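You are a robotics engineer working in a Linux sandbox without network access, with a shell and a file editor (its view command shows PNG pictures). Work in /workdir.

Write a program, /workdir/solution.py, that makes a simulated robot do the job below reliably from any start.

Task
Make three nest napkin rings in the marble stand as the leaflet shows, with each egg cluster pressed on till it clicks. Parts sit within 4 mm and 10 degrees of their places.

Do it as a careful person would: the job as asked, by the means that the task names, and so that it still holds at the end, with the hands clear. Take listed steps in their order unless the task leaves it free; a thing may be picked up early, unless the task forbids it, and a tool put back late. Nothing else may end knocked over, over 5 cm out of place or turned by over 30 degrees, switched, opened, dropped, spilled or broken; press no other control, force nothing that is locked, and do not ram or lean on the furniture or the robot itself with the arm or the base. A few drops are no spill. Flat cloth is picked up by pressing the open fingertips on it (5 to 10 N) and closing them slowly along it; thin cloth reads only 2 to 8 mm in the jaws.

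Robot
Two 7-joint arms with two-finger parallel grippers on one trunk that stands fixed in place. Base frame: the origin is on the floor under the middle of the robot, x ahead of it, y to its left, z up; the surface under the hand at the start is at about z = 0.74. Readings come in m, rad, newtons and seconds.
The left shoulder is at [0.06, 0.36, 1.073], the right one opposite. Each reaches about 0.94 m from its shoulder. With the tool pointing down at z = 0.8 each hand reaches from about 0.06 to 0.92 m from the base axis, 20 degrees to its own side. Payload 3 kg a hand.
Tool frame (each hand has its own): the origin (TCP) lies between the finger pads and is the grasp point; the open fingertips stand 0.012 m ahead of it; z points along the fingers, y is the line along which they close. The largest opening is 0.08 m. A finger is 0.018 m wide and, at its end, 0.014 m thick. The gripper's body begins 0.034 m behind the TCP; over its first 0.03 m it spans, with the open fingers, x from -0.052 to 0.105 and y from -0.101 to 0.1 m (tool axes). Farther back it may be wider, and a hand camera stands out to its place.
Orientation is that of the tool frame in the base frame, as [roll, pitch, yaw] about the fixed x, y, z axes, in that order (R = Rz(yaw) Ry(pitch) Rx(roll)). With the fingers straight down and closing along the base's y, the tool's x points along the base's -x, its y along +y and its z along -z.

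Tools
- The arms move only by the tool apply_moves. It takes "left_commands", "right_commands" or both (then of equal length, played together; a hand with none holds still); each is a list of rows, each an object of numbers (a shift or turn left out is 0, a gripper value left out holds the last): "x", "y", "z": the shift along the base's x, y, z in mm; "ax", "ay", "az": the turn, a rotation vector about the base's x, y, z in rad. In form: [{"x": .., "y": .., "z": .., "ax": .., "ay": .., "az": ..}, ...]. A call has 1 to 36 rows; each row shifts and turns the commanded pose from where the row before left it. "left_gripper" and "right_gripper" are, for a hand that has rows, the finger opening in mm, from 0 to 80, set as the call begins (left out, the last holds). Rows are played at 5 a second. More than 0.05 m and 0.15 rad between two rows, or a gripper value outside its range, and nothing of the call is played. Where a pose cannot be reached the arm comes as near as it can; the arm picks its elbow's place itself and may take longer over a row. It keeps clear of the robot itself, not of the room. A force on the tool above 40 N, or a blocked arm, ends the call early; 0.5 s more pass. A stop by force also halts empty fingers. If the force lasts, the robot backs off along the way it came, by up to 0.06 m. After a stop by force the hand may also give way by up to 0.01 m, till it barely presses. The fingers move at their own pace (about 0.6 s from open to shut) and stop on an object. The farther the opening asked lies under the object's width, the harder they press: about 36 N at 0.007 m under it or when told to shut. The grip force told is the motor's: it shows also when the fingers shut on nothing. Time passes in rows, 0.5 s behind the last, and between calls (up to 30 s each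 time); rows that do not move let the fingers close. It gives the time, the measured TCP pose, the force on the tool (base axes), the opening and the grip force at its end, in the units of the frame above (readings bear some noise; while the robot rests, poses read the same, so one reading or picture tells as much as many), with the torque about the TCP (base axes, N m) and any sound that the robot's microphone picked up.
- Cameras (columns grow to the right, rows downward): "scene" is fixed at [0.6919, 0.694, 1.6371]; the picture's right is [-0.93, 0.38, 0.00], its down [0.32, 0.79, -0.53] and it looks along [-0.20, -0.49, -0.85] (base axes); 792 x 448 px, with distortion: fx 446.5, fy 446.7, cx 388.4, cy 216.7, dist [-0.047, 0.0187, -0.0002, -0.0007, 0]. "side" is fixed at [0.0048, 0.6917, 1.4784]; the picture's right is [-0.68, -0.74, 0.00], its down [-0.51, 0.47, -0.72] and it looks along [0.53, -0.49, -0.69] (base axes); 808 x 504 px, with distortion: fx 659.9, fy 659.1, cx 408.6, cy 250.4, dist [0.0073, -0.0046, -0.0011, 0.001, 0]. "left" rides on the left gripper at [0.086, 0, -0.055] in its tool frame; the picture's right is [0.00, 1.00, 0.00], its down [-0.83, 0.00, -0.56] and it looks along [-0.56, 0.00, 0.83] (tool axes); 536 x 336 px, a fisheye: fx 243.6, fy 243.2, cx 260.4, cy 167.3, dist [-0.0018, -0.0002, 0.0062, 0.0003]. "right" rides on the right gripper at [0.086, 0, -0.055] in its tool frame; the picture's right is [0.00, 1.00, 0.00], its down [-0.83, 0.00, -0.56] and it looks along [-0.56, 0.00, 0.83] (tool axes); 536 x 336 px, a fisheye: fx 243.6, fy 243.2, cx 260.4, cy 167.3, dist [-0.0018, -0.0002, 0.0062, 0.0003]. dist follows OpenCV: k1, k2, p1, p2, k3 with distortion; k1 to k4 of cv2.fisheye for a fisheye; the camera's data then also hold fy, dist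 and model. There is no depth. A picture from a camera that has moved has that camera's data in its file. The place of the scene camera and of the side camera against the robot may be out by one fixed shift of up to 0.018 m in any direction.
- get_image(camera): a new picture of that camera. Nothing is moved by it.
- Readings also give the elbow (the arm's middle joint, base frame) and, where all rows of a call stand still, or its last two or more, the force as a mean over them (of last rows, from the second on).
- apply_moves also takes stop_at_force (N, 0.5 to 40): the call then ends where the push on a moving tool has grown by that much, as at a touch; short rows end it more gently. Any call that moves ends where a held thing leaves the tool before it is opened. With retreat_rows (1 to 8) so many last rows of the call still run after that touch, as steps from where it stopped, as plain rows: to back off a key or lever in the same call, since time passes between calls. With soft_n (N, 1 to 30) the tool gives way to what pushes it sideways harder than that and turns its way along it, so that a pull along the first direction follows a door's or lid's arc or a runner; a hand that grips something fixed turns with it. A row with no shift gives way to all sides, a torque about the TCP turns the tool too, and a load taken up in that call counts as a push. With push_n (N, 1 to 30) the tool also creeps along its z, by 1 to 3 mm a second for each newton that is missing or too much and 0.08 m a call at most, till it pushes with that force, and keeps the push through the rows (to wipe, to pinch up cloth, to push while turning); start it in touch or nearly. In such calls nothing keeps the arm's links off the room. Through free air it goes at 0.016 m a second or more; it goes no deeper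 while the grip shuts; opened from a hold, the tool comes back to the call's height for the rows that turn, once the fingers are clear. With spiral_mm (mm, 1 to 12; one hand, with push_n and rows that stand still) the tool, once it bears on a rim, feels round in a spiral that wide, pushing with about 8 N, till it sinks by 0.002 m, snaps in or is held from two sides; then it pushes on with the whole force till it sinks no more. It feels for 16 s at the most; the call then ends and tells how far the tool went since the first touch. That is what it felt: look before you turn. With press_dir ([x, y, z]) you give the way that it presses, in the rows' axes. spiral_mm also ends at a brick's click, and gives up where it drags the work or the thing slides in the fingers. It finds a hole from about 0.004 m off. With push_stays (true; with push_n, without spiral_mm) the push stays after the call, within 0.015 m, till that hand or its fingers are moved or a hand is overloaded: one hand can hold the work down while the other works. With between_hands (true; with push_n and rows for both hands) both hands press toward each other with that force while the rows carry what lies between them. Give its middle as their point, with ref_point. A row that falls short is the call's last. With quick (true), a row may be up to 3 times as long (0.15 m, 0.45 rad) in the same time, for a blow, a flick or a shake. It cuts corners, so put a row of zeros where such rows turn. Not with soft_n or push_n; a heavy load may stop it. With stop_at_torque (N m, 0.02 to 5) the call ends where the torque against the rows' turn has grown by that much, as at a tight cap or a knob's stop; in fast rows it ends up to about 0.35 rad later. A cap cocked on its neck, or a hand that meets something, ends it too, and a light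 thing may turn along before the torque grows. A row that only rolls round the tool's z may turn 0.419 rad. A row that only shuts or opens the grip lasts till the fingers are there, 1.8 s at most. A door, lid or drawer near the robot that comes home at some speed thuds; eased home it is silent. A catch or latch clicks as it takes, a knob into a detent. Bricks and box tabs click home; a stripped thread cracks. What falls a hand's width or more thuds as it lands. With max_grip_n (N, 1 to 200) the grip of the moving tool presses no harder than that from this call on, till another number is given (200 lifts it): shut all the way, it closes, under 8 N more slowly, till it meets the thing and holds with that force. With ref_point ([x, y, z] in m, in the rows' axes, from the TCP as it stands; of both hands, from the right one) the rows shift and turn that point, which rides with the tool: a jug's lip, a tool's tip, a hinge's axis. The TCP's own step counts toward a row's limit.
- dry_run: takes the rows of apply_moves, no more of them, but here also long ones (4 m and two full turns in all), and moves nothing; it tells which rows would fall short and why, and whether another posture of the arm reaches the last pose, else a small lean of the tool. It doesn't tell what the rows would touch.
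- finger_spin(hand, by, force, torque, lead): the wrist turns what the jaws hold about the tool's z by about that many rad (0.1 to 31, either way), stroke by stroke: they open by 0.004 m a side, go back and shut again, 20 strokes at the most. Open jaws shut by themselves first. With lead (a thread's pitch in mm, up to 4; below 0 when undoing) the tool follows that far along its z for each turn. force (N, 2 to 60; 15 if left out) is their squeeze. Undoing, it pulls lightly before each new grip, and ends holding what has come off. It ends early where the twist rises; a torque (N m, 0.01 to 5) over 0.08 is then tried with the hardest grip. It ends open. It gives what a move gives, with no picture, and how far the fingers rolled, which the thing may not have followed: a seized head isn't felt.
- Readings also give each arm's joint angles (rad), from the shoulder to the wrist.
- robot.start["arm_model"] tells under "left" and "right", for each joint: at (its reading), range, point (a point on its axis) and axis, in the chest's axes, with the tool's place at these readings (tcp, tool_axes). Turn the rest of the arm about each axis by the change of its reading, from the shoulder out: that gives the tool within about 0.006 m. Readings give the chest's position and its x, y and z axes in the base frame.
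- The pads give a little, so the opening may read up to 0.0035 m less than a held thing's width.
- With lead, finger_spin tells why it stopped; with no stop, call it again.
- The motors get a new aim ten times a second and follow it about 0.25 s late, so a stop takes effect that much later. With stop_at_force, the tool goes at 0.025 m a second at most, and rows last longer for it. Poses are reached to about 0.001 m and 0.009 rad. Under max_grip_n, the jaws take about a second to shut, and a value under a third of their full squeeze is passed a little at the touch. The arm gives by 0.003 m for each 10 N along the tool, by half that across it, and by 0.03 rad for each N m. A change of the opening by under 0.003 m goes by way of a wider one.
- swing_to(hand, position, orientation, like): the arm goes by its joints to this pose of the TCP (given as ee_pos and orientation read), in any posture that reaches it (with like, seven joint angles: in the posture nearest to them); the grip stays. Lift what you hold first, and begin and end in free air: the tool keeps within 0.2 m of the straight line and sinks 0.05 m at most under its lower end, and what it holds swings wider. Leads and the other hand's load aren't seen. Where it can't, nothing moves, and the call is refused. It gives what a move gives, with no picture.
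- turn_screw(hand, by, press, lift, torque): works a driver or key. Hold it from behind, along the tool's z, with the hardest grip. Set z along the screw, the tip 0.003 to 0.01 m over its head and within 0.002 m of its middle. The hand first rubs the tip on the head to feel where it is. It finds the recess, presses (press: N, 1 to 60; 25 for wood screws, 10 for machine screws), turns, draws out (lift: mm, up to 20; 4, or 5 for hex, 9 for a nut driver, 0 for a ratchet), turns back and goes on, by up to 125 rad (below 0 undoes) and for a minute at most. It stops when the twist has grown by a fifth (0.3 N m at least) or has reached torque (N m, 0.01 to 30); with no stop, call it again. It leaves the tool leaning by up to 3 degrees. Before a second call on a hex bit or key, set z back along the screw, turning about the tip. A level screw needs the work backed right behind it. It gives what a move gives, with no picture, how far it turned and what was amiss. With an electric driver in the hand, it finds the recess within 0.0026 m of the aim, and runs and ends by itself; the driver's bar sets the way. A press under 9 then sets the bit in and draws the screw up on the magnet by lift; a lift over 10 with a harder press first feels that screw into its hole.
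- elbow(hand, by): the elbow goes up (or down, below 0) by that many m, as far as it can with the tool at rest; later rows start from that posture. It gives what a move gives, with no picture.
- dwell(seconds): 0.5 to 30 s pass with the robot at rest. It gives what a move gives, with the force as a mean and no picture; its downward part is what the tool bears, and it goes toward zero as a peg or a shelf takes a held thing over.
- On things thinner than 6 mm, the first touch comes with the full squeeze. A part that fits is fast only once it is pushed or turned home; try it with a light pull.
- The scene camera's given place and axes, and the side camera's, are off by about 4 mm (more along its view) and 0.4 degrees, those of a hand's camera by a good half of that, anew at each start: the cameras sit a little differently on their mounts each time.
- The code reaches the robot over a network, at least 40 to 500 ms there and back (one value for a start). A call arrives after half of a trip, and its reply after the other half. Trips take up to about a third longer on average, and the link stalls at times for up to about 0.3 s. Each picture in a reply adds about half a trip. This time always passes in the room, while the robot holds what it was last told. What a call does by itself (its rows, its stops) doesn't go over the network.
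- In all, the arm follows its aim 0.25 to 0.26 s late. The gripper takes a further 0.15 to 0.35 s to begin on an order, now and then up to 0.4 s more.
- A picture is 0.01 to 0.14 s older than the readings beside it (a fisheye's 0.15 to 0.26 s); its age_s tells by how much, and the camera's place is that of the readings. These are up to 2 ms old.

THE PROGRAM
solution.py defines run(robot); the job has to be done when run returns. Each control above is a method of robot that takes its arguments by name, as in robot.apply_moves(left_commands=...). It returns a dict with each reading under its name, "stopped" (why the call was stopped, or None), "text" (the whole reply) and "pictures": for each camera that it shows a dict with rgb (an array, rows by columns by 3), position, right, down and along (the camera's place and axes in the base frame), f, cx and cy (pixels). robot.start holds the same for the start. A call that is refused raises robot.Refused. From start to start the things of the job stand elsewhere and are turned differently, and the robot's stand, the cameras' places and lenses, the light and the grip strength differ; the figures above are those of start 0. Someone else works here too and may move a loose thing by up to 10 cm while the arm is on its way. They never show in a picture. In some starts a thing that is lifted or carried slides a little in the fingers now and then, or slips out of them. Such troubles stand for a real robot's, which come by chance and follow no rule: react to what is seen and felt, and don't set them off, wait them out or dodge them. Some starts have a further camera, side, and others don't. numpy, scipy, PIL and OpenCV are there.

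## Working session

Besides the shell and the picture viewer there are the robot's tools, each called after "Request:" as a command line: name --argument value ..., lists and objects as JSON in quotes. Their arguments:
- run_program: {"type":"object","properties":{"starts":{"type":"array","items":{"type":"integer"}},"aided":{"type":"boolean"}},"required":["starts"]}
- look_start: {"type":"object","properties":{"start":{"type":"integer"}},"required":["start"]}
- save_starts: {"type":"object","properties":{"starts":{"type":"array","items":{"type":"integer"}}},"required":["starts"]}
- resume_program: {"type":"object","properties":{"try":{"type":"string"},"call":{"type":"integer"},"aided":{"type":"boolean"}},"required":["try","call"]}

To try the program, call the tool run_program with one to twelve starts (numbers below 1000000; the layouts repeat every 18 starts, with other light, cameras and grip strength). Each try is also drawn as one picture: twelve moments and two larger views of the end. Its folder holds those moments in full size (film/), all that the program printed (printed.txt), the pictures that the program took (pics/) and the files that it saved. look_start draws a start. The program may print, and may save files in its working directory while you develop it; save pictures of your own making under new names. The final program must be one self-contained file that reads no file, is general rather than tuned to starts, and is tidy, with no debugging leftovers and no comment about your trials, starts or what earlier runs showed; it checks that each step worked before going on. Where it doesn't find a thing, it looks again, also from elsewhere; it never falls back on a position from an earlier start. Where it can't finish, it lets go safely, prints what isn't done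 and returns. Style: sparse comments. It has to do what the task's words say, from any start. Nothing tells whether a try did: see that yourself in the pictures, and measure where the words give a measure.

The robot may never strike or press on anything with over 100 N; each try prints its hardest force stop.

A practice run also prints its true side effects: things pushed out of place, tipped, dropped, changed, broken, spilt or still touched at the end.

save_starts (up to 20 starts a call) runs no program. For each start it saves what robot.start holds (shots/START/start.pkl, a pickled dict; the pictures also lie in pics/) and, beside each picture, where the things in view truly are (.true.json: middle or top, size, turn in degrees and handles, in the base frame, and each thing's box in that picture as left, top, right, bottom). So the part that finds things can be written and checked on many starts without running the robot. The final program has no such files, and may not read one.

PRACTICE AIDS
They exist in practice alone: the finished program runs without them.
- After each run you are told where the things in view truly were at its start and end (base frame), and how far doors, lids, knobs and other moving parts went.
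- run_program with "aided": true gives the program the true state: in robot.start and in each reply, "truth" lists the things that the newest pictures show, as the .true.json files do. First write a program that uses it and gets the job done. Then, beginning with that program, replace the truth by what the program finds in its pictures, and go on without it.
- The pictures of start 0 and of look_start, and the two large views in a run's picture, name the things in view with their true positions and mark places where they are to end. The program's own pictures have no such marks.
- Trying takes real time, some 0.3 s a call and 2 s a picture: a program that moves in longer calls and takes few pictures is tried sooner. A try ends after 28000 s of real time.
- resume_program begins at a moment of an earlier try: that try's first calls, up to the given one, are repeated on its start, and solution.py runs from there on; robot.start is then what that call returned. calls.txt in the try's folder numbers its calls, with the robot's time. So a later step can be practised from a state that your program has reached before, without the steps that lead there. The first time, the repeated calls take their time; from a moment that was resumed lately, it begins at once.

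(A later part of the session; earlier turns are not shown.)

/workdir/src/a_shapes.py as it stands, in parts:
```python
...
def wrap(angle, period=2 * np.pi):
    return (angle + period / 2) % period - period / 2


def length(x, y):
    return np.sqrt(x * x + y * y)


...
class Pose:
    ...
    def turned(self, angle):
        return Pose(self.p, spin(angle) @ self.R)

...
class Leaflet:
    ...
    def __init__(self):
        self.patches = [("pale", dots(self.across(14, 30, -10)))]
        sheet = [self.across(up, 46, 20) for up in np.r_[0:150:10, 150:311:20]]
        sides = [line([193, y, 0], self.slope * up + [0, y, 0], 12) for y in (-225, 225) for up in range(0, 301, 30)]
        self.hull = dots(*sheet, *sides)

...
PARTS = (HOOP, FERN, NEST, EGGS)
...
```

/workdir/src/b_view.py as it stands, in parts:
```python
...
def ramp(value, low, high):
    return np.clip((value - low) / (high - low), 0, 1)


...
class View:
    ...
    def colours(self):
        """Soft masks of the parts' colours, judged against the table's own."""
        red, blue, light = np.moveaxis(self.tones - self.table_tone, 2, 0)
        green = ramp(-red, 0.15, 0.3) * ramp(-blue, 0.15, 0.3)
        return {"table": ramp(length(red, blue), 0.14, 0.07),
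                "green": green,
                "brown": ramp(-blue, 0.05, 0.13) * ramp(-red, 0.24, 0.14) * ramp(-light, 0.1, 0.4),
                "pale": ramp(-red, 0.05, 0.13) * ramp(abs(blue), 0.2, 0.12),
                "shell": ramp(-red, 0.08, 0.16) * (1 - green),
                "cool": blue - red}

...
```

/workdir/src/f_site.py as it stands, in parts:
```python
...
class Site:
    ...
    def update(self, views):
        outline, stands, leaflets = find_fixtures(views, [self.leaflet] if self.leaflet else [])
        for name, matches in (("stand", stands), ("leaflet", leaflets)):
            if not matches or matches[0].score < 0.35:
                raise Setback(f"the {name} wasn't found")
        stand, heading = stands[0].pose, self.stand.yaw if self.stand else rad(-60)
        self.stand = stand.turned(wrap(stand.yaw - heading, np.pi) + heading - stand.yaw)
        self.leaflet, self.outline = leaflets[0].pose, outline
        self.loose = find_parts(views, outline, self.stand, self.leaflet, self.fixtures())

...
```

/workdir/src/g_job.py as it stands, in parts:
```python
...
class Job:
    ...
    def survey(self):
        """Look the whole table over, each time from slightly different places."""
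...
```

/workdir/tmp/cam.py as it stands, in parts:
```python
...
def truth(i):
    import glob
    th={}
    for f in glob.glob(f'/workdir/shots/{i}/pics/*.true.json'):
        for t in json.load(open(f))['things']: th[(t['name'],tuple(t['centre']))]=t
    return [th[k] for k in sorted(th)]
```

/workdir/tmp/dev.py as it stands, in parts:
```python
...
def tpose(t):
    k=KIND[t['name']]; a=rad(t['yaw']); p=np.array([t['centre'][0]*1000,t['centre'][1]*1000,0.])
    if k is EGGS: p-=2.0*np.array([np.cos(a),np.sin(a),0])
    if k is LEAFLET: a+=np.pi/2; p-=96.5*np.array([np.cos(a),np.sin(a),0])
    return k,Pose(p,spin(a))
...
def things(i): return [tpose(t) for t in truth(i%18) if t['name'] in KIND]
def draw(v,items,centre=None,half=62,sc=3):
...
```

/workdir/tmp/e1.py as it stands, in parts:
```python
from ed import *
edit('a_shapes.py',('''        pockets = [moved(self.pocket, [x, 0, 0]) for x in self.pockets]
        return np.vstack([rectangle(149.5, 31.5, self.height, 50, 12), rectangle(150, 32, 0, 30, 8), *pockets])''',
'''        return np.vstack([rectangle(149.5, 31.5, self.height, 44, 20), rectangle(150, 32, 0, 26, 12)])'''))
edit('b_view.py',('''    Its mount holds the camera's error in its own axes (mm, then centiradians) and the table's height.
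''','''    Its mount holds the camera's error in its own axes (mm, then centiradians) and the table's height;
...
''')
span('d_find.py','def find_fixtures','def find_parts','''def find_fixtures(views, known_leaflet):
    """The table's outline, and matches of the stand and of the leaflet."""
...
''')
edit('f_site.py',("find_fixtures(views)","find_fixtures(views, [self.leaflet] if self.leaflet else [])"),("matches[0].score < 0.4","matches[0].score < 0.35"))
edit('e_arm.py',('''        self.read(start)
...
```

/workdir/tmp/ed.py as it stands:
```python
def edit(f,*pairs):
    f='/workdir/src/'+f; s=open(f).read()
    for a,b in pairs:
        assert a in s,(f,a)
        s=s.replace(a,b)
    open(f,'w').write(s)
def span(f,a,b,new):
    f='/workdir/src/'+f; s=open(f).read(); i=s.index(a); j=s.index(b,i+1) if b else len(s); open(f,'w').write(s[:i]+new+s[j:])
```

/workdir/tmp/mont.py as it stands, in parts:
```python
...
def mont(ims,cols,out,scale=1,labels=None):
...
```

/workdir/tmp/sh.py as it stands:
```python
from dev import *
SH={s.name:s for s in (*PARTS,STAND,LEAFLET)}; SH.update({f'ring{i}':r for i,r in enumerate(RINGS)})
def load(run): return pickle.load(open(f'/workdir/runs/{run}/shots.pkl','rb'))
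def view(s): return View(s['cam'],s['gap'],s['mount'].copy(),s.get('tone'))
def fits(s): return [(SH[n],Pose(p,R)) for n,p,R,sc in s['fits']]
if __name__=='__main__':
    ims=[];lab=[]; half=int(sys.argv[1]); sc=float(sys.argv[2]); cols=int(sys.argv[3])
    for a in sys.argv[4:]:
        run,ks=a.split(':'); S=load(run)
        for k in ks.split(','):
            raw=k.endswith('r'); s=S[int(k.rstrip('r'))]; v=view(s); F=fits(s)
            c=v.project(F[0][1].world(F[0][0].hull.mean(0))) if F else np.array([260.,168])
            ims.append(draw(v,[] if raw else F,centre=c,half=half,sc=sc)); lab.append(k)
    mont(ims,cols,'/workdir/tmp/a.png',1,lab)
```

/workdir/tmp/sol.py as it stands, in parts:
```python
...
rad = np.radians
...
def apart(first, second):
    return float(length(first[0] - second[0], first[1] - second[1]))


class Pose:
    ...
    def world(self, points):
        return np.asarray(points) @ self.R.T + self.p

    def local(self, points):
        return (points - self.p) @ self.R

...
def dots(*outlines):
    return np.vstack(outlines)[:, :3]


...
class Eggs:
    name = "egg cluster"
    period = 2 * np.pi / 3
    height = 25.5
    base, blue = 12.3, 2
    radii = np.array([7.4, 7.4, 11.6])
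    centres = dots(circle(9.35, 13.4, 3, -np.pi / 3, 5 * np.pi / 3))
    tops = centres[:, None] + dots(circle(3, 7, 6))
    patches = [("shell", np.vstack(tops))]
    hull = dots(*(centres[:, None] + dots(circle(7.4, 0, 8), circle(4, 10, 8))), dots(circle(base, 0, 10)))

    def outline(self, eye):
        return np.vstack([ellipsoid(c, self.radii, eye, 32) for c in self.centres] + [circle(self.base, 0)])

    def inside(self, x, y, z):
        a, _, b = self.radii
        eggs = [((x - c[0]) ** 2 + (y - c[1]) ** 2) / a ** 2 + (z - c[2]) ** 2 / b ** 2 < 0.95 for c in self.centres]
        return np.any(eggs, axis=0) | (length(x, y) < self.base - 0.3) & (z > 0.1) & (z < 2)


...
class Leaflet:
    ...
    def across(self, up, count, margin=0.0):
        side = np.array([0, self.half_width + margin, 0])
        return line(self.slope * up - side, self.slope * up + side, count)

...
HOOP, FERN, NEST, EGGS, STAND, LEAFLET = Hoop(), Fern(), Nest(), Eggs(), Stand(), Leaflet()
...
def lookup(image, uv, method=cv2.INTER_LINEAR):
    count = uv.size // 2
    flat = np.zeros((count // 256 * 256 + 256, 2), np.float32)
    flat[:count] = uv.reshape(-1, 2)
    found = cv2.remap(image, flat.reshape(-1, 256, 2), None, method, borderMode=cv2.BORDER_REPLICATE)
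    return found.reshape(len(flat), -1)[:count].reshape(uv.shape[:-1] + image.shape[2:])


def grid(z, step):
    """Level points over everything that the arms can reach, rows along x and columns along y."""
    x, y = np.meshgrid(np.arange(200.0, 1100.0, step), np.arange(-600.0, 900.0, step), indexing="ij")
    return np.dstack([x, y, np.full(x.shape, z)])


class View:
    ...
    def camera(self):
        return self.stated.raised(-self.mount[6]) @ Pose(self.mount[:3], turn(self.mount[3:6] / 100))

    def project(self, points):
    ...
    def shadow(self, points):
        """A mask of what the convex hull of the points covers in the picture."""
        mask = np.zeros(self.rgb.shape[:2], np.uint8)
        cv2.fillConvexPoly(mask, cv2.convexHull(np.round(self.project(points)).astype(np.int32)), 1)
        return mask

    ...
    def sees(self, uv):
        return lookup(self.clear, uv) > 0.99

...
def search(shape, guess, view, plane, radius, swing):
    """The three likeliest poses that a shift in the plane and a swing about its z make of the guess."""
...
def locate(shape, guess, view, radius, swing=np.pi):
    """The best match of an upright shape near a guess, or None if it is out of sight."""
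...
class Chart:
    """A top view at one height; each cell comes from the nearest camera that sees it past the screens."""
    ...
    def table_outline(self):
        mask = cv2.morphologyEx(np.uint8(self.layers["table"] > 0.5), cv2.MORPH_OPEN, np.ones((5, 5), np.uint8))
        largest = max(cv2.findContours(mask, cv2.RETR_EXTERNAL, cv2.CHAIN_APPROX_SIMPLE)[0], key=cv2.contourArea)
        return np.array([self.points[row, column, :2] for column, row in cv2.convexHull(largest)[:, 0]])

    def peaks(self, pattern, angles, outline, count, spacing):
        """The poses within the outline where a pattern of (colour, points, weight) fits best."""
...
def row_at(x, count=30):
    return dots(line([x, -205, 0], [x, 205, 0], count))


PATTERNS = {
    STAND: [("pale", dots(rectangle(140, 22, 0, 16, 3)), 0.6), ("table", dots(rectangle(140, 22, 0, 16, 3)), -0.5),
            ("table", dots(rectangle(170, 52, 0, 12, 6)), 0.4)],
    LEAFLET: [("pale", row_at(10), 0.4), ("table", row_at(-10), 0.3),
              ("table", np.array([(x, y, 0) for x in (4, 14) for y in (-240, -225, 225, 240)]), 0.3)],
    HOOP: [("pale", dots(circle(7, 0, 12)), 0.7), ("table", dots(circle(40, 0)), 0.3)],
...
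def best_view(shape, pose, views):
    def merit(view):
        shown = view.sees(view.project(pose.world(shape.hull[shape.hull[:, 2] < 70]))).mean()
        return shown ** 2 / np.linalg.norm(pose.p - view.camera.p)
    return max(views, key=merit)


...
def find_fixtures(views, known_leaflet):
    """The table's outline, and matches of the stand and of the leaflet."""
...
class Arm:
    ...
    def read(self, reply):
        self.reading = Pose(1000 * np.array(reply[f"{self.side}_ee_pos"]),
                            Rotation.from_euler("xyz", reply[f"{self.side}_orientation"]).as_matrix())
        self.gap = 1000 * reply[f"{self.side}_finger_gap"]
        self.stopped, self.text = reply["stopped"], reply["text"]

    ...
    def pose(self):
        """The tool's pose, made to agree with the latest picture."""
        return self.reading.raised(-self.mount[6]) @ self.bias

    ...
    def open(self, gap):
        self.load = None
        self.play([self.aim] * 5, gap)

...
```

View /workdir/start0/pics/000_side.png

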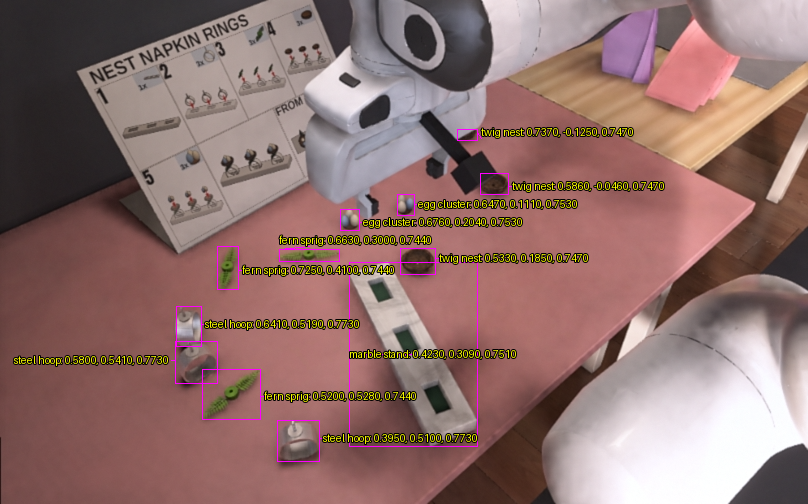

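```bash
cd /workdir/tmp
cat > surv.py <<'E'
# survey test set: (run, first shot index) groups of six views; evaluates Site.update against truth
from sh import *
import re,os,time
def surveys(run):
    S=load(run); out=[]; last=None
    for l in open(f'/workdir/runs/{run}/log.txt'):
        m=re.search(r'\] look (\d+) (\w+) \[([^\]]*)\]',l)
        if m: last=int(m.group(1))
        if '] site stand' in l or "wasn't found" in l: out.append(last)
    return S,out
def truth_of(S,k):
    T={}
    tr=S[k]['truth']
    return tr
if __name__=='__main__':
    for run in sys.argv[1:]:
        S,ks=surveys(run); n=int(run.split('start')[1]); T=things(n)
        for k in ks[:1] if os.environ.get('FIRST') else ks:
            V=[view(s) for s in S[k-5:k+1]]
            t0=time.time()
            outline,st,lf=find_fixtures(V,[])
            ts=[p for s,p in T if s is STAND][0]; tl=[p for s,p in T if s is LEAFLET]
            print(run,k,'stand',[(round(apart(m.pose.p,ts.p)),round(m.score,2)) for m in st],'leaflet',[(np.round(tl[0].local(m.pose.p)[:2]).tolist() if tl else np.round(m.pose.p[:2]).tolist(),round(m.score,2)) for m in lf],round(time.time()-t0,1))
E
python surv.py $(cd ../runs; ls -d 010* 011*)
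```

```text
010_start24 5 stand [(3, 0.81), (29, 0.61), (22, 0.6)] leaflet [([5.0, 11.0], 0.84), ([5.0, 0.0], 0.82), ([-213.0, 70.0], 0.44)] 2.0
010_start24 28 stand [(1, 0.77), (1, 0.77), (21, 0.55)] leaflet [([2.0, 3.0], 0.87), ([5.0, 2.0], 0.87), ([-209.0, 57.0], 0.45)] 1.6
010_start25 5 stand [(4, 0.93), (17, 0.7), (68, 0.57)] leaflet [([2.0, -0.0], 0.94), ([2.0, -0.0], 0.94), ([-288.0, 37.0], 0.56)] 2.7
010_start27 5 stand [(5, 0.82), (10, 0.7), (73, 0.49)] leaflet [([3.0, 0.0], 0.82), ([3.0, 0.0], 0.81), ([-255.0, 63.0], 0.61)] 2.4
011_start19 5 stand [(2, 0.8), (25, 0.59), (26, 0.58)] leaflet [([869.0, 58.0], 0.79), ([675.0, 44.0], 0.33), ([680.0, 63.0], 0.32)] 1.7
011_start19 24 stand [(0, 0.76), (24, 0.54), (11, 0.5)] leaflet [([872.0, 41.0], 0.79), ([872.0, 40.0], 0.78), ([872.0, 57.0], 0.57)] 2.4
011_start20 5 stand [(1, 0.94), (16, 0.68), (71, 0.51)] leaflet [([803.0, 233.0], 0.85), ([804.0, 241.0], 0.84), ([559.0, 173.0], 0.48)] 2.5
011_start22 5 stand [(3, 0.87), (3, 0.87), (37, 0.6)] leaflet [([3.0, 3.0], 0.82), ([3.0, 18.0], 0.82), ([3.0, 15.0], 0.81)] 2.6
011_start26 5 stand [(0, 0.87), (24, 0.66), (29, 0.65)] leaflet [([1.0, 3.0], 0.95), ([1.0, 10.0], 0.82), ([-247.0, -52.0], 0.48)] 1.9
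011_start28 5 stand [(2, 0.93), (25, 0.68), (30, 0.66)] leaflet [([5.0, 1.0], 0.86), ([5.0, 1.0], 0.86), ([8.0, -39.0], 0.54)] 1.5
011_start28 31 stand [(0, 0.72), (22, 0.49), (33, 0.45)] leaflet [([6.0, 2.0], 0.89), ([3.0, 6.0], 0.8), ([-232.0, -57.0], 0.39)] 2.1
011_start29 5 stand [(3, 0.86), (13, 0.64), (25, 0.56)] leaflet [([3.0, 6.0], 0.87), ([-1.0, 5.0], 0.75), ([3.0, -31.0], 0.55)] 2.5
011_start29 17 stand [(2, 0.86), (28, 0.59), (26, 0.54)] leaflet [([5.0, 1.0], 0.9), ([5.0, 1.0], 0.9), ([5.0, -53.0], 0.62)] 2.2
011_start29 29 stand [(1, 0.86), (28, 0.66), (28, 0.59)] leaflet [([3.0, -1.0], 0.87), ([6.0, 7.0], 0.86), ([5.0, -33.0], 0.53)] 2.1
011_start29 35 stand [(2, 0.85), (2, 0.85), (27, 0.58)] leaflet [([6.0, 7.0], 0.87), ([5.0, -0.0], 0.86), ([5.0, -32.0], 0.56)] 1.8
011_start29 41 stand [(1, 0.85), (28, 0.6), (27, 0.55)] leaflet [([5.0, 1.0], 0.91), ([3.0, 4.0], 0.85), ([4.0, -52.0], 0.64)] 1.8
011_start29 47 stand [(1, 0.87), (28, 0.68), (26, 0.61)] leaflet [([3.0, -1.0], 0.86), ([5.0, 7.0], 0.86), ([5.0, -32.0], 0.53)] 1.9
011_start30 5 stand [(4, 0.76), (5, 0.71), (24, 0.52)] leaflet [([885.0, 208.0], 0.9), ([886.0, 203.0], 0.75), ([886.0, 219.0], 0.63)] 1.5
011_start30 26 stand [(1, 0.75), (1, 0.75), (43, 0.49)] leaflet [([887.0, 206.0], 0.9), ([886.0, 215.0], 0.62), ([887.0, 197.0], 0.57)] 2.1
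011_start31 5 stand [(2, 0.88), (2, 0.88), (25, 0.58)] leaflet [([817.0, 166.0], 0.83), ([819.0, 175.0], 0.67), ([817.0, 138.0], 0.62)] 1.9
011_start32 5 stand [(434, 0.42), (425, 0.33), (393, 0.15)] leaflet [([-162.0, -121.0], 0.49), ([-168.0, -190.0], 0.48), ([-159.0, -64.0], 0.39)] 3.0
011_start32 17 stand [(425, 0.53), (460, 0.42), (330, 0.1)] leaflet [([-171.0, -173.0], 0.49), ([-160.0, -122.0], 0.48), ([-158.0, -109.0], 0.4)] 3.1
011_start32 26 stand [(397, 0.18), (366, 0.08), (350, 0.04)] leaflet [([-160.0, -123.0], 0.46), ([-160.0, -106.0], 0.36), ([-167.0, -169.0], 0.36)] 2.7
011_start32 42 stand [(0, 0.76), (24, 0.53), (34, 0.5)] leaflet [([22.0, 7.0], 0.85), ([22.0, 7.0], 0.85), ([25.0, -15.0], 0.55)] 2.2
011_start33 5 stand [(2, 0.9), (25, 0.69), (26, 0.63)] leaflet [([4.0, 0.0], 0.85), ([5.0, 6.0], 0.84), ([6.0, -29.0], 0.53)] 1.8
011_start34 5 stand [(4, 0.77), (4, 0.7), (24, 0.55)] leaflet [([3.0, 1.0], 0.88), ([3.0, 12.0], 0.79), ([3.0, -21.0], 0.59)] 1.6
011_start35 5 stand [(1, 0.8), (1, 0.8), (26, 0.57)] leaflet [([874.0, 196.0], 0.87), ([870.0, 188.0], 0.74), ([872.0, 220.0], 0.47)] 1.7
```

```bash
cd /workdir/tmp; cat > t1.py <<'E'
from surv import *
S,ks=surveys('011_start32')
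V=[view(s) for s in S[0:6]]
low=Chart(V,0); outline=low.table_outline()
g=low.peaks(PATTERNS[LEAFLET], rad(np.arange(-45, 46, 2)), outline, 6, 25)
print([(p.p.tolist(),round(np.degrees(p.yaw))) for p in g]); print(outline)
im=np.uint8(255*np.dstack([low.layers['pale'],low.layers['green'],low.layers['table']]))[::-1,::-1]
ims=[cv2.resize(im,(536,336))]+[draw(v,[],half=0,sc=1) for v in V]
mont(ims,3,'a.png',0.8)
print([t for t in truth(14) if t['name']=='leaflet'])
E
python t1.py
```

```text
[([588.0, 92.0, 0.0], -3), ([592.0, 132.0, 0.0], -3), ([588.0, 32.0, 0.0], -5), ([588.0, 60.0, 0.0], -9), ([584.0, 4.0, 0.0], -5), ([764.0, 244.0, 0.0], -3)]
[[ 272.  692.]
 [ 280.  704.]
 [ 908.  704.]
 [1052.  620.]
 [1056.  604.]
 [1056. -344.]
 [1012. -500.]
 [ 332. -504.]
 [ 316. -504.]
 [ 300. -480.]
 [ 288. -460.]
 [ 272. -432.]]
[{'name': 'leaflet', 'centre': [0.856, 0.205, 0.873], 'size': [0.42, 0.193, 0.265], 'yaw': -91.0, 'tilt': 0, 'foot_top_z': [0.74, 1.005], 'box': [123, 174, 421, 316]}]
```

View /workdir/tmp/a.png

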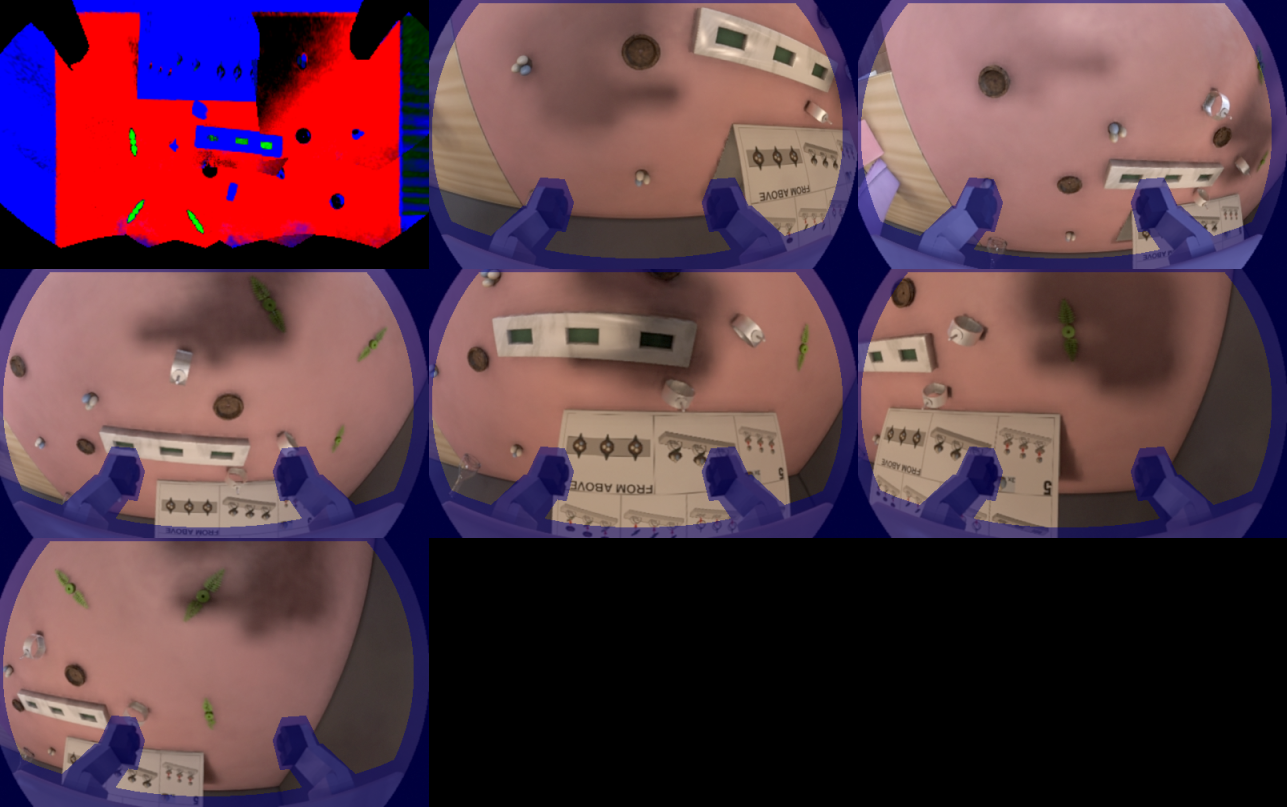

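```bash
cd /workdir/tmp; cat >> surv.py <<'E'
E
python - <<'E'
s=open('/workdir/tmp/surv.py').read()
s=s.replace('''def truth_of(S,k):
    T={}
    tr=S[k]['truth']
    return tr
''','''def truth_of(S,k):
    T=[]
    for s in S[k-5:k+1][::-1]:
        for t in s['truth'] or []:
            if t['name'] in KIND and not any(u['name']==t['name'] and np.linalg.norm(np.subtract(u['centre'],t['centre']))<0.004 for u in T): T.append(t)
    return T
RUNS=sorted(os.path.basename(os.path.dirname(f)) for f in glob.glob('/workdir/runs/*/shots.pkl') if f.split('/')[3][:3] not in ('005','006','007'))
''')
open('/workdir/tmp/surv.py','w').write(s)
E
cat > t2.py <<'E'
from surv import *
import matplotlib; matplotlib.use('Agg'); import matplotlib.pyplot as plt
D={k:[] for k in ('table','hoop','fern','nest','egg cluster','stand','leaflet','off')}
for run in RUNS:
    if run[:3] in('008','009'): continue
    S,ks=surveys(run); k=ks[0]; T=[tpose(t) for t in truth_of(S,k)]
    for s in S[k-5:k+1]:
        v=view(s); tn=v.tones-v.table_tone
        g=grid(0,10).reshape(-1,3); g=g[(g[:,0]>310)&(g[:,0]<950)&(g[:,1]>-400)&(g[:,1]<650)]
        g=g[np.linalg.norm(g-v.camera.p,axis=1)<420]
        m=sum(cv2.dilate(v.shadow(p.world(sh.hull)),np.ones((9,9))) for sh,p in T)
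        uv=v.project(g); ok=v.sees(uv)&(lookup(np.float32(m),uv)==0); D['table'].append(lookup(tn,uv[ok]))
        for sh,p in T:
            if np.linalg.norm(p.p-v.camera.p)>420: continue
            pts=sh.patches[0][1] if sh is not LEAFLET else dots(*[sh.across(u,20,-15) for u in (14,50,100)])
            uv=v.project(p.world(pts)); D[sh.name].append(lookup(tn,uv[v.sees(uv)]))
fig,ax=plt.subplots(2,4,figsize=(15,7.5))
for a,(n,d) in zip(ax.ravel(),D.items()):
    if d:
        d=np.vstack(d); a.hist2d(d[:,0],d[:,1],bins=60,range=[[-.6,.3],[-.6,.3]],norm=matplotlib.colors.LogNorm()); a.set_title(n); a.grid()
        print(n,len(d),np.percentile(d,[1,10,50,90,99],axis=0).T.tolist().__repr__()[:0],np.round(np.percentile(d,[1,10,50,90,99],axis=0).T,2).tolist())
plt.tight_layout(); plt.savefig('a.png',dpi=80)
E
python t2.py
```

```text
Traceback (most recent call last):
  File "/workdir/tmp/t2.py", line 2, in <module>
    import matplotlib; matplotlib.use('Agg'); import matplotlib.pyplot as plt
    ^^^^^^^^^^^^^^^^^
ModuleNotFoundError: No module named 'matplotlib'
```

```bash
cd /workdir/tmp; python - <<'E'
s=open('t2.py').read()
s=s.replace("import matplotlib; matplotlib.use('Agg'); import matplotlib.pyplot as plt\n","")
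s=s[:s.index('fig,ax')]+'''ims=[];lab=[]
for n,d in D.items():
    if d:
        d=np.vstack(d); h=np.histogram2d(d[:,1],d[:,0],bins=90,range=[[-.6,.3],[-.6,.3]])[0][::-1]
        im=cv2.applyColorMap(np.uint8(255*np.log1p(h)/np.log1p(h.max())),cv2.COLORMAP_INFERNO); im=cv2.resize(im,(270,270),interpolation=0)
        im[::30]=im[::30]//2+60; im[:,::30]=im[:,::30]//2+60; im[90]=200; im[:,180]=200
        ims.append(im); lab.append(n)
        print(n,len(d),np.round(np.float64(np.percentile(d,[1,10,50,90,99],axis=0).T),2).tolist())
mont(ims,4,'a.png',1,lab)
'''
open('t2.py','w').write(s)
E
python t2.py
```

```text
Traceback (most recent call last):
  File "/workdir/tmp/t2.py", line 5, in <module>
    S,ks=surveys(run); k=ks[0]; T=[tpose(t) for t in truth_of(S,k)]
         ~~~~~~~^^^^^
  File "/workdir/tmp/surv.py", line 6, in surveys
    for l in open(f'/workdir/runs/{run}/log.txt'):
             ~~~~^^^^^^^^^^^^^^^^^^^^^^^^^^^^^^^^
FileNotFoundError: [Errno 2] No such file or directory: '/workdir/runs/002_start5/log.txt'
```

View /workdir/tmp/a.png

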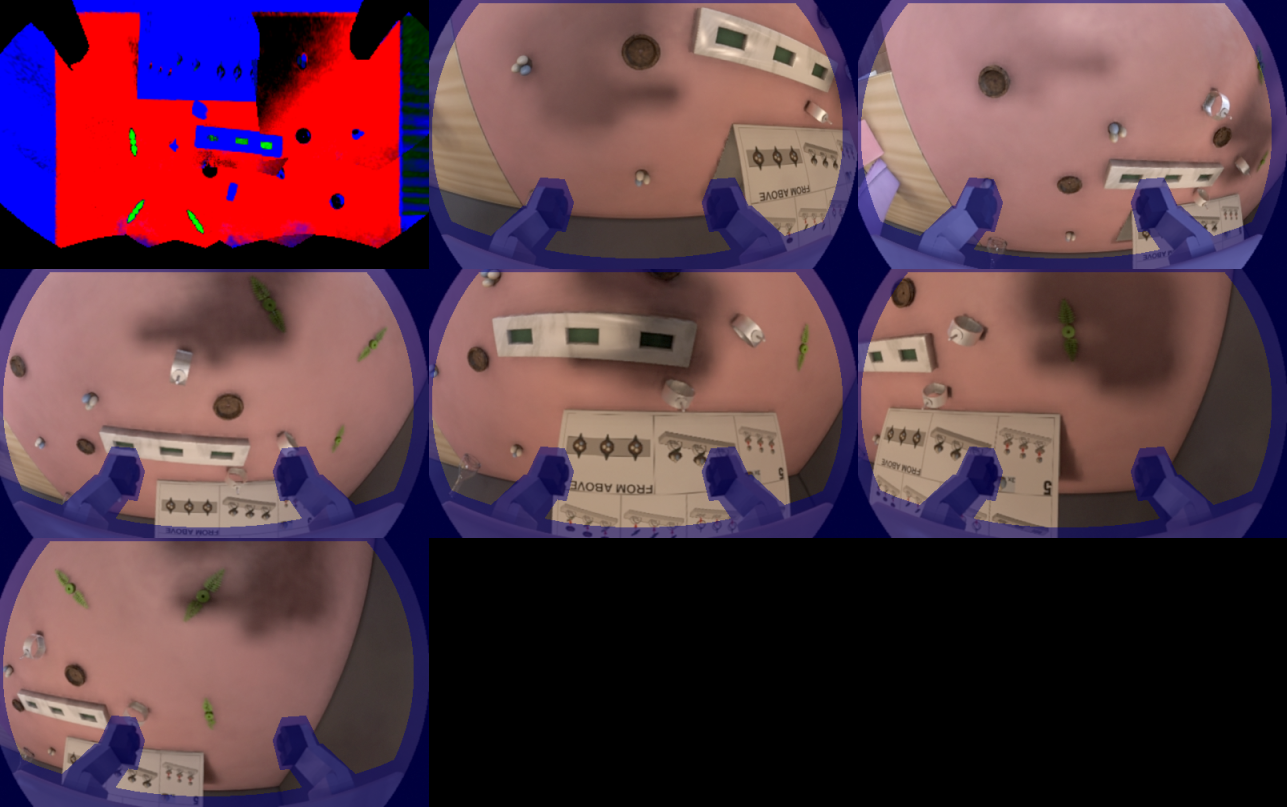

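```bash
cd /workdir/tmp; sed -i "s/f.split('\/')\[3\]\[:3\] not in ('005','006','007')/f.split('\/')[3][:3]>='010'/" surv.py; python t2.py
```

```text
table 117217 [[-0.06, -0.03, -0.0, 0.02, 0.04], [-0.06, -0.02, 0.0, 0.02, 0.04], [-0.8, -0.33, 0.02, 0.2, 0.4]]
hoop 2737 [[-0.4, -0.31, -0.19, -0.03, 0.03], [-0.09, -0.05, -0.01, 0.04, 0.11], [-0.7, -0.33, 0.08, 0.55, 0.88]]
fern 1050 [[-0.68, -0.64, -0.58, -0.38, -0.15], [-1.2, -1.0, -0.82, -0.54, -0.25], [-0.85, -0.38, 0.06, 0.27, 0.57]]
nest 2460 [[-0.13, -0.09, -0.05, 0.0, 0.06], [-0.36, -0.28, -0.22, -0.12, -0.03], [-1.69, -1.1, -0.76, -0.5, -0.17]]
egg cluster 1514 [[-0.5, -0.43, -0.28, -0.19, -0.06], [-0.2, -0.13, -0.05, 0.16, 0.23], [-0.5, -0.06, 0.27, 0.56, 0.74]]
stand 1891 [[-0.36, -0.34, -0.31, -0.29, -0.27], [-0.12, -0.04, -0.02, 0.0, 0.03], [-0.38, -0.07, 0.54, 0.81, 0.94]]
leaflet 913 [[-0.35, -0.34, -0.3, -0.27, -0.26], [-0.08, -0.05, -0.01, 0.04, 0.05], [-0.35, 0.12, 0.36, 0.58, 0.74]]
```

View /workdir/tmp/a.png

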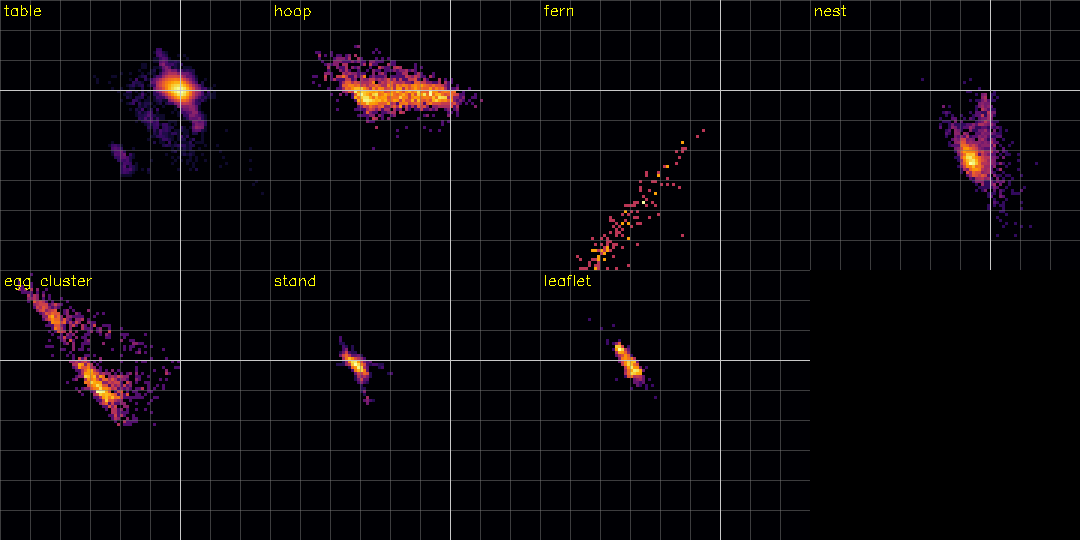

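```bash
cd /workdir; for r in 29 30; do echo == $r; grep -n -B12 -A1 'slipped' runs/011_start$r/log.txt | grep -v '^[0-9]*-   ' | cut -c1-330; done; grep -h 'fit' runs/01[01]*/log.txt | awk '{print}' | grep -E 'fit (hoop|fern|nest|egg cluster) \[ *[0-9.]+ +-?[0-9.]+ +(3[0-9]|4[0-9]|9[0-9]|1[0-9][0-9])\.' | python -c "
import sys,re
import numpy as np
for l in sys.stdin:
    m=re.search(r'off \[([^\]]*)\] rot \[([^\]]*)\] score (\S+)',l); o=np.array(m.group(1).split(),float); r=np.array(m.group(2).split(),float)
    if np.abs(o).max()>1.3 or np.abs(r).max()>2.5 or float(m.group(3))<0.42: print(l.strip()[:170])
"
```

```text
== 29
48-[33 78s] calibrate [0.93, 1.14, 1.72, -0.21, -0.06, 0.42, 741.03] [('ring0', 3), ('ring0', 5), ('ring0', 5), ('hoop', 5), ('egg cluster', 3)]
49-[33 78s] calibrate [0.87, 1.24, 1.86, -0.2, -0.04, 0.42, 741.2] [('ring0', 3), ('ring0', 5), ('ring0', 5), ('hoop', 5), ('egg cluster', 3)]
50-[34 93s]     l 14 [-26.  312.2   0. ] {'left_gripper': 46.0} -> [505.4 462.4 855.3] gap 46.3 F [-0.4, 0.6, 0.5]  
51-[35 95s]     l 4 [ -0.3   0.1 -20. ] {'left_gripper': 46.0} -> [503.4 462.2 834.3] gap 46.3 F [0.8, -0.5, -0.4]  
52-[36 95s] look 11 left [503.3 461.9  93.5] yaw -113.3 tilt 0.3 bias [-0.4  0.  -0.4] [-0.  0.  0.]
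53-[36 95s] fit hoop [506.1 463.1   0. ] yaw 66.4 tilt 0.0 off [ 1.8  1.4 -0. ] rot [0.  0.  0.2] score 0.64 e 0.65 c 0.69 n 132
54-[37 98s]     l 3 [ 2.4  1.2 -8.1] {} -> [507.2 462.2 827.2] gap 46.3 F [0.1, 1.6, 0.5]  
55-[38 102s]     l 15 [  0.    0.  -42.1] {'stop_at_force': 4} -> [505.9 462.9 784.8] gap 46.3 F [-0.5, 0.2, -0.2]  
56-[39 105s]     l 7 [0. 0. 0.] {'max_grip_n': 20, 'left_gripper': 0.0} -> [505.8 462.8 785. ] gap 21.5 F [0.4, 0.8, -0.2]  
57-[40 107s]     l 3 [ 0.  0. 12.] {} -> [506.  463.5 797. ] gap 21.5 F [-0.5, -0.2, -0.4]  
58-[41 109s]     l 4 [ 0.   0.  28.1] {} -> [505.2 462.6 824.6] gap 21.5 F [0.2, 0.0, 0.0]  
59-[42 113s]     l 23 [-119.6 -220.5    0.1] {} -> [410.6 284.5 825. ] gap 0.0 F [-0.6, -0.1, 0.3] stopped in row 17 (left hand): the held thing left the tool; the commanded pose is now the measured one 
60:[42 113s] SETBACK a hoop slipped out of the fingers
61-[43 116s]     l 9 [  0.    0.  195.8] {} -> [ 409.5  285.7 1019.1] gap 0.0 F [-0.1, -0.2, -0.3]  
== 30
117-[85 189s] look 19 left [651.3  96.6 102. ] yaw -88.1 tilt 0.3 bias [-0.2 -0.2 -0. ] [ 0.1  0.  -0.1]
118-[85 189s] fit hoop [651.1  95.7  11. ] yaw -88.1 tilt 0.0 off [ 0.7 -0.7 -0. ] rot [0.  0.  0.1] score 0.58 e 0.58 c 1.00 n 133
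119-[85 189s] CHOOSE fern [502.2 320.9   0. ] yaw 92.3 tilt 0.0 left  [502.2 320.9  13.5] yaw 2.3 tilt 0.0
120-[86 194s]     l 20 [-149.4  224.8    0. ] {'left_gripper': 34.0} -> [500.7 321.3 841.9] gap 34.3 F [-0.7, -0.5, 0.4]  
121-[87 196s]     l 5 [ -0.   -0.  -45.1] {'left_gripper': 34.0} -> [501.3 321.2 797.2] gap 34.3 F [0.5, 0.7, -0.6]  
122-[88 196s] look 20 left [501.1 321.4  55.7] yaw 2.5 tilt 0.2 bias [ 0.2  0.2 -0.1] [-0.   0.1 -0.1]
123-[88 196s] fit fern [504.4 319.9   0. ] yaw 92.1 tilt 0.0 off [-2.2 -1.  -0. ] rot [ 0.  -0.   0.2] score 0.70 e 0.70 c 1.00 n 68
124-[89 198s]     l 3 [  2.8  -1.4 -27. ] {} -> [505.  320.2 768.9] gap 34.3 F [0.9, -0.4, 0.5]  
125-[90 200s]     l 5 [  0.    0.  -14.8] {'stop_at_force': 4} -> [505.5 319.9 754.5] gap 34.3 F [0.7, -0.7, -0.8]  
126-[91 203s]     l 7 [0. 0. 0.] {'max_grip_n': 20, 'left_gripper': 0.0} -> [505.3 319.8 754.5] gap 17.3 F [0.4, 0.2, 0.0]  
127-[92 205s]     l 3 [ 0.  0. 12.] {} -> [505.  318.2 766.9] gap 17.6 F [0.3, 0.7, -0.2]  
128-[93 206s]     l 6 [ 0.   0.  90.7] {} -> [505.1 318.1 771.3] gap 0.0 F [-0.5, -0.9, 0.0] stopped in row 2 (left hand): the held thing left the tool; the commanded pose is now the measured one 
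129:[93 206s] SETBACK a fern slipped out of the fingers
130-[94 209s]     l 11 [  0.    0.  250.2] {} -> [ 506.9  319.2 1020.5] gap 0.0 F [-0.2, -0.3, -0.1]  
[43 117s] fit hoop [751.1 160.4  37.7] yaw 78.6 tilt 1.7 off [0.4 0.5 3. ] rot [ 0.   1.6 -0. ] score 0.73 e 0.73 c 0.91 n 95
[146 369s] fit fern [709.8  87.4 101.8] yaw 77.3 tilt 0.5 off [-0.1  0.3 -0.3] rot [-0.   0.4  1. ] score 0.39 e 0.39 c 0.79 n 38
[162 406s] fit fern [692.9 -11.4 104.9] yaw 77.4 tilt 16.1 off [-1.9 -0.  -2.3] rot [ 0.4 16.1  0.8] score 0.58 e 0.58 c 0.78 n 36
[165 413s] fit fern [474.5  99.8  35.1] yaw 32.8 tilt 2.4 off [ 0.5  0.  -0.2] rot [-0.1  2.7 -0.4] score 0.78 e 0.78 c 0.99 n 37
[179 441s] fit fern [691.  -10.9 103.2] yaw 83.4 tilt 0.3 off [ 0.1  0.2 -0. ] rot [-0.   0.5 -5.3] score 0.41 e 0.41 c 0.78 n 35
[195 475s] fit nest [728.1 163.8 104.1] yaw -11.5 tilt 3.8 off [ 1.1  0.  -0. ] rot [-0.  -3.9  0. ] score 0.46 e 0.52 c 0.62 n 119
[129 302s] fit fern [607.3 -28.2 104.1] yaw 90.6 tilt 16.3 off [-2.8 -0.  -0.7] rot [-0.2 16.3 -0.5] score 0.62 e 0.64 c 0.68 n 36
[109 222s] fit fern [605.8 323.1 101.9] yaw -94.3 tilt 3.2 off [-2.  -0.1  1.3] rot [0.1 3.1 4.6] score 0.66 e 0.70 c 0.65 n 40
[72 200s] fit hoop [386.1 243.3  36.1] yaw 167.0 tilt 4.2 off [ 0.9 -0.2  3. ] rot [-0.   4.   0.2] score 0.75 e 0.75 c 1.00 n 93
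[240 541s] fit egg cluster [646.5 295.5 103.4] yaw -87.4 tilt 3.3 off [-1.6 -0.1 -0.5] rot [ 0.  -3.2 -0.4] score 0.70 e 0.70 c 1.00 n 79
[278 608s] fit nest [630.  155.7 102.9] yaw -35.6 tilt 0.0 off [0.2 0.3 0.1] rot [-0.   0.3 -0. ] score 0.25 e 0.42 c 0.42 n 118
[43 99s] fit hoop [579.3 377.6  37.6] yaw -73.5 tilt 1.5 off [-1.1  0.2  2.5] rot [ 0.1 -1.7 -0.4] score 0.65 e 0.65 c 0.99 n 95
[77 170s] fit hoop [635.4 191.4  36.2] yaw -74.7 tilt 9.8 off [2.6 0.2 4.1] rot [-0.   9.5  0.3] score 0.68 e 0.68 c 1.00 n 95
[126 269s] fit fern [606.9 205.1 104.3] yaw 101.4 tilt 0.0 off [ 0.4 -0.   0.4] rot [0.  0.1 4.4] score 0.55 e 0.55 c 0.90 n 37
[147 325s] fit fern [665.8 116.5 101.3] yaw 85.7 tilt 1.5 off [ 0.7 -0.1  0.3] rot [0.  1.6 2.8] score 0.69 e 0.69 c 0.79 n 39
```

```bash
cd /workdir/tmp
python - <<'E'
from ed import *
edit('b_view.py',('''        green = ramp(-red, 0.15, 0.3) * ramp(-blue, 0.15, 0.3)
        return {"table": ramp(length(red, blue), 0.14, 0.07),
                "green": green,
                "brown": ramp(-blue, 0.05, 0.13) * ramp(-red, 0.24, 0.14) * ramp(-light, 0.1, 0.4),
                "pale": ramp(-red, 0.05, 0.13) * ramp(abs(blue), 0.2, 0.12),
''','''        hue, warmth = 0.9 * red + 0.45 * blue, 0.45 * red - 0.9 * blue
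        green = ramp(-red, 0.15, 0.3) * ramp(-blue, 0.15, 0.3)
        return {"table": ramp(length(hue, 0.4 * warmth), 0.125, 0.065),
                "green": green,
                "brown": ramp(-blue, 0.04, 0.12) * ramp(-hue, 0.02, 0.06) * ramp(-red, 0.24, 0.14) * ramp(-light, 0.1, 0.4),
                "pale": ramp(-red, 0.05, 0.13) * ramp(abs(blue), 0.23, 0.14),
'''),("""Soft masks of the parts' colours, judged against the table's own.""","""Soft masks of the parts' colours, judged against the table's own. Lamps change warmth, but hardly hue."""))
edit('a_shapes.py',('''dots(self.across(14, 30, -10)))]''','''dots(*(self.across(up, 20, -15) for up in (14, 60, 100))))]'''))
edit('d_find.py',('''    LEAFLET: [("pale", row_at(10), 0.4), ("table", row_at(-10), 0.3),
              ("table", np.array([(x, y, 0) for x in (4, 14) for y in (-240, -225, 225, 240)]), 0.3)],''',
'''    LEAFLET: [("pale", row_at(10), 0.25), ("pale", row_at(100), 0.25), ("table", row_at(-10), 0.3),
              ("table", np.array([(x, y, 0) for x in (4, 14) for y in (-240, -225, 225, 240)]), 0.2)],'''))
edit('f_site.py',("matches[0].score < 0.35","matches[0].score < 0.55"))
E
cat > det.py <<'E'
from surv import *
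from multiprocessing import Pool
def one(run):
    S,ks=surveys(run); n=int(run.split('start')[1]); out=[]
    for k in ks[:3]:
        V=[view(s) for s in S[k-5:k+1]]; TT=truth_of(S,k); T=[tpose(t) for t in TT]
        site=Site(); t0=time.time()
        outline,st,lf=find_fixtures(V,[])
        ts=[p for s,p in T if s is STAND][0]; tl=[p for s,p in T if s is LEAFLET]
        msg=f"{run} {k} stand {apart(st[0].pose.p,ts.p):.0f} {st[0].score:.2f} leaflet {np.round(tl[0].local(lf[0].pose.p)[:2]) if tl else ''} {lf[0].score:.2f}"
        site.built=[sum(abs(t['centre'][2]-z)<0.004 and apart(np.array(t['centre'])*1000,(st[0].pose.turned(wrap(st[0].pose.yaw-rad(-60),np.pi)+rad(-60)-st[0].pose.yaw)@Pose([x,0,0])).p)<12 for t in TT for z in (.784,.803,.814,.825)) for x in STAND.pockets]
        site.update(V); low=[]
        for t,(sh,p) in zip(TT,T):
            if sh in PARTS and t['foot_top_z'][0]<0.745:
                ms=[m for m in site.loose if m.shape is sh and apart(m.pose.p,p.p)<12]
                if not ms: msg+=f" | MISSED {sh.name} {p.p[:2]} tilt {t['tilt']}"
                else: low.append((round(ms[0].score,2),sh.name))
        for m in site.loose:
            if not any(sh is m.shape and apart(m.pose.p,p.p)<12 for sh,p in T): msg+=f" | FALSE {m.shape.name} {np.round(m.pose.p[:2])} {m.score:.2f}"
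        out.append(msg+f" {sorted(low)[:2]} {time.time()-t0:.0f}s")
    return out
if __name__=='__main__':
    for o in Pool(2).imap(one,[r for r in RUNS if len(sys.argv)<2 or any(a in r for a in sys.argv[1:])]): print('\n'.join(o),flush=True)
E
OMP_NUM_THREADS=1 python det.py
```

```text
010_start24 5 stand 3 0.81 leaflet [ 5. 11.] 0.84 [(0.4, 'hoop'), (0.53, 'hoop')] 8s
010_start24 28 stand 1 0.77 leaflet [5. 2.] 0.87 [(0.43, 'hoop'), (0.58, 'nest')] 9s
010_start25 5 stand 4 0.93 leaflet [ 2. -0.] 0.94 | FALSE fern [729. 171.] 0.29 [(0.53, 'hoop'), (0.54, 'fern')] 8s
010_start27 5 stand 5 0.82 leaflet [3. 0.] 0.82 [(0.52, 'hoop'), (0.57, 'hoop')] 10s
011_start19 5 stand 2 0.80 leaflet [ 4. 11.] 0.79 | MISSED hoop [583. 185.] tilt 0 | FALSE fern [777. 464.] 0.29 [(0.41, 'hoop'), (0.46, 'hoop')] 10s
011_start19 24 stand 0 0.76 leaflet [ 7. -7.] 0.79 | FALSE fern [608. 474.] 0.30 | FALSE hoop [ 921. -281.] 0.28 [(0.29, 'hoop'), (0.42, 'fern')] 9s
011_start20 5 stand 1 0.94 leaflet [ 6. -1.] 0.85 [(0.51, 'egg cluster'), (0.54, 'hoop')] 10s
011_start22 5 stand 3 0.87 leaflet [3. 3.] 0.82 [(0.44, 'egg cluster'), (0.48, 'hoop')] 11s
011_start26 5 stand 0 0.87 leaflet [1. 3.] 0.95 [(0.42, 'hoop'), (0.51, 'egg cluster')] 9s
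011_start28 5 stand 2 0.93 leaflet [ 5. -2.] 0.90 [(0.47, 'egg cluster'), (0.48, 'hoop')] 9s
011_start28 31 stand 0 0.72 leaflet [6. 2.] 0.89 [(0.37, 'egg cluster'), (0.48, 'egg cluster')] 8s
011_start29 5 stand 3 0.86 leaflet [3. 6.] 0.87 [(0.51, 'egg cluster'), (0.51, 'egg cluster')] 9s
011_start29 17 stand 2 0.86 leaflet [5. 1.] 0.90 | MISSED fern [260. 332.] tilt 0 | MISSED hoop [359. 319.] tilt 90 [(0.39, 'egg cluster'), (0.48, 'egg cluster')] 10s
011_start29 29 stand 1 0.86 leaflet [ 3. -1.] 0.87 | MISSED fern [260. 332.] tilt 0 | MISSED hoop [359. 319.] tilt 90 | FALSE fern [633. 548.] 0.30 [(0.49, 'egg cluster'), (0.51, 'egg cluster')] 9s
011_start30 5 stand 4 0.76 leaflet [1. 2.] 0.90 [(0.5, 'hoop'), (0.53, 'hoop')] 8s
011_start30 26 stand 1 0.75 leaflet [4. 0.] 0.90 [(0.48, 'egg cluster'), (0.55, 'egg cluster')] 8s
011_start31 5 stand 2 0.88 leaflet [6. 2.] 0.83 [(0.52, 'hoop'), (0.53, 'egg cluster')] 10s
011_start32 5 stand 2 0.86 leaflet [4. 2.] 0.87 [(0.49, 'hoop'), (0.5, 'egg cluster')] 10s
011_start32 17 stand 0 0.75 leaflet [ 1. -2.] 0.62 | MISSED hoop [712. 192.] tilt 0 | FALSE egg cluster [475. 174.] 0.27 [(0.44, 'nest'), (0.46, 'egg cluster')] 10s
011_start32 26 stand 1 0.75 leaflet [5. 8.] 0.61 [(0.46, 'egg cluster'), (0.5, 'hoop')] 10s
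011_start33 5 stand 2 0.90 leaflet [4. 0.] 0.85 [(0.47, 'egg cluster'), (0.51, 'egg cluster')] 9s
011_start34 5 stand 4 0.77 leaflet [3. 1.] 0.88 | FALSE egg cluster [737. 354.] 0.29 [(0.45, 'hoop'), (0.48, 'egg cluster')] 9s
011_start35 5 stand 1 0.80 leaflet [ 6. 13.] 0.87 [(0.32, 'hoop'), (0.48, 'hoop')] 8s
```

```bash
cd /workdir/tmp; cat > t3.py <<'E'
from surv import *
ims=[];lab=[]
for run,k,xy in (('011_start19',5,(583,185)),('011_start32',17,(712,192)),('011_start35',5,None),('011_start29',17,(260,332)),('011_start29',17,(359,319)),('011_start19',24,None)):
    S=load(run); V=[view(s) for s in S[k-5:k+1]]; T=[tpose(t) for t in truth_of(S,k)]
    if xy is None:
        sh,p=min(((sh,p) for sh,p in T if sh is HOOP and (run!='011_start19' or abs(p.p[0]-707)>10)),key=lambda x:locate(HOOP,x[1],best_view(HOOP,x[1],V),10,0.2).score)
    else: sh,p=min(T,key=lambda x:apart(x[1].p,xy))
    b=best_view(sh,p,V)
    for v in V:
        m=locate(sh,p,v,8,0.15)
        ims.append(draw(v,[],centre=np.clip(v.project(p.p+[0,0,20]),0,600),half=35,sc=2.6)); lab.append(('*' if v is b else '')+(f'{m.edge:.2f} {m.colour:.2f}' if m else ''))
mont(ims,6,'a.png',1,lab)
E
python t3.py
```

```text
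(no output)
```

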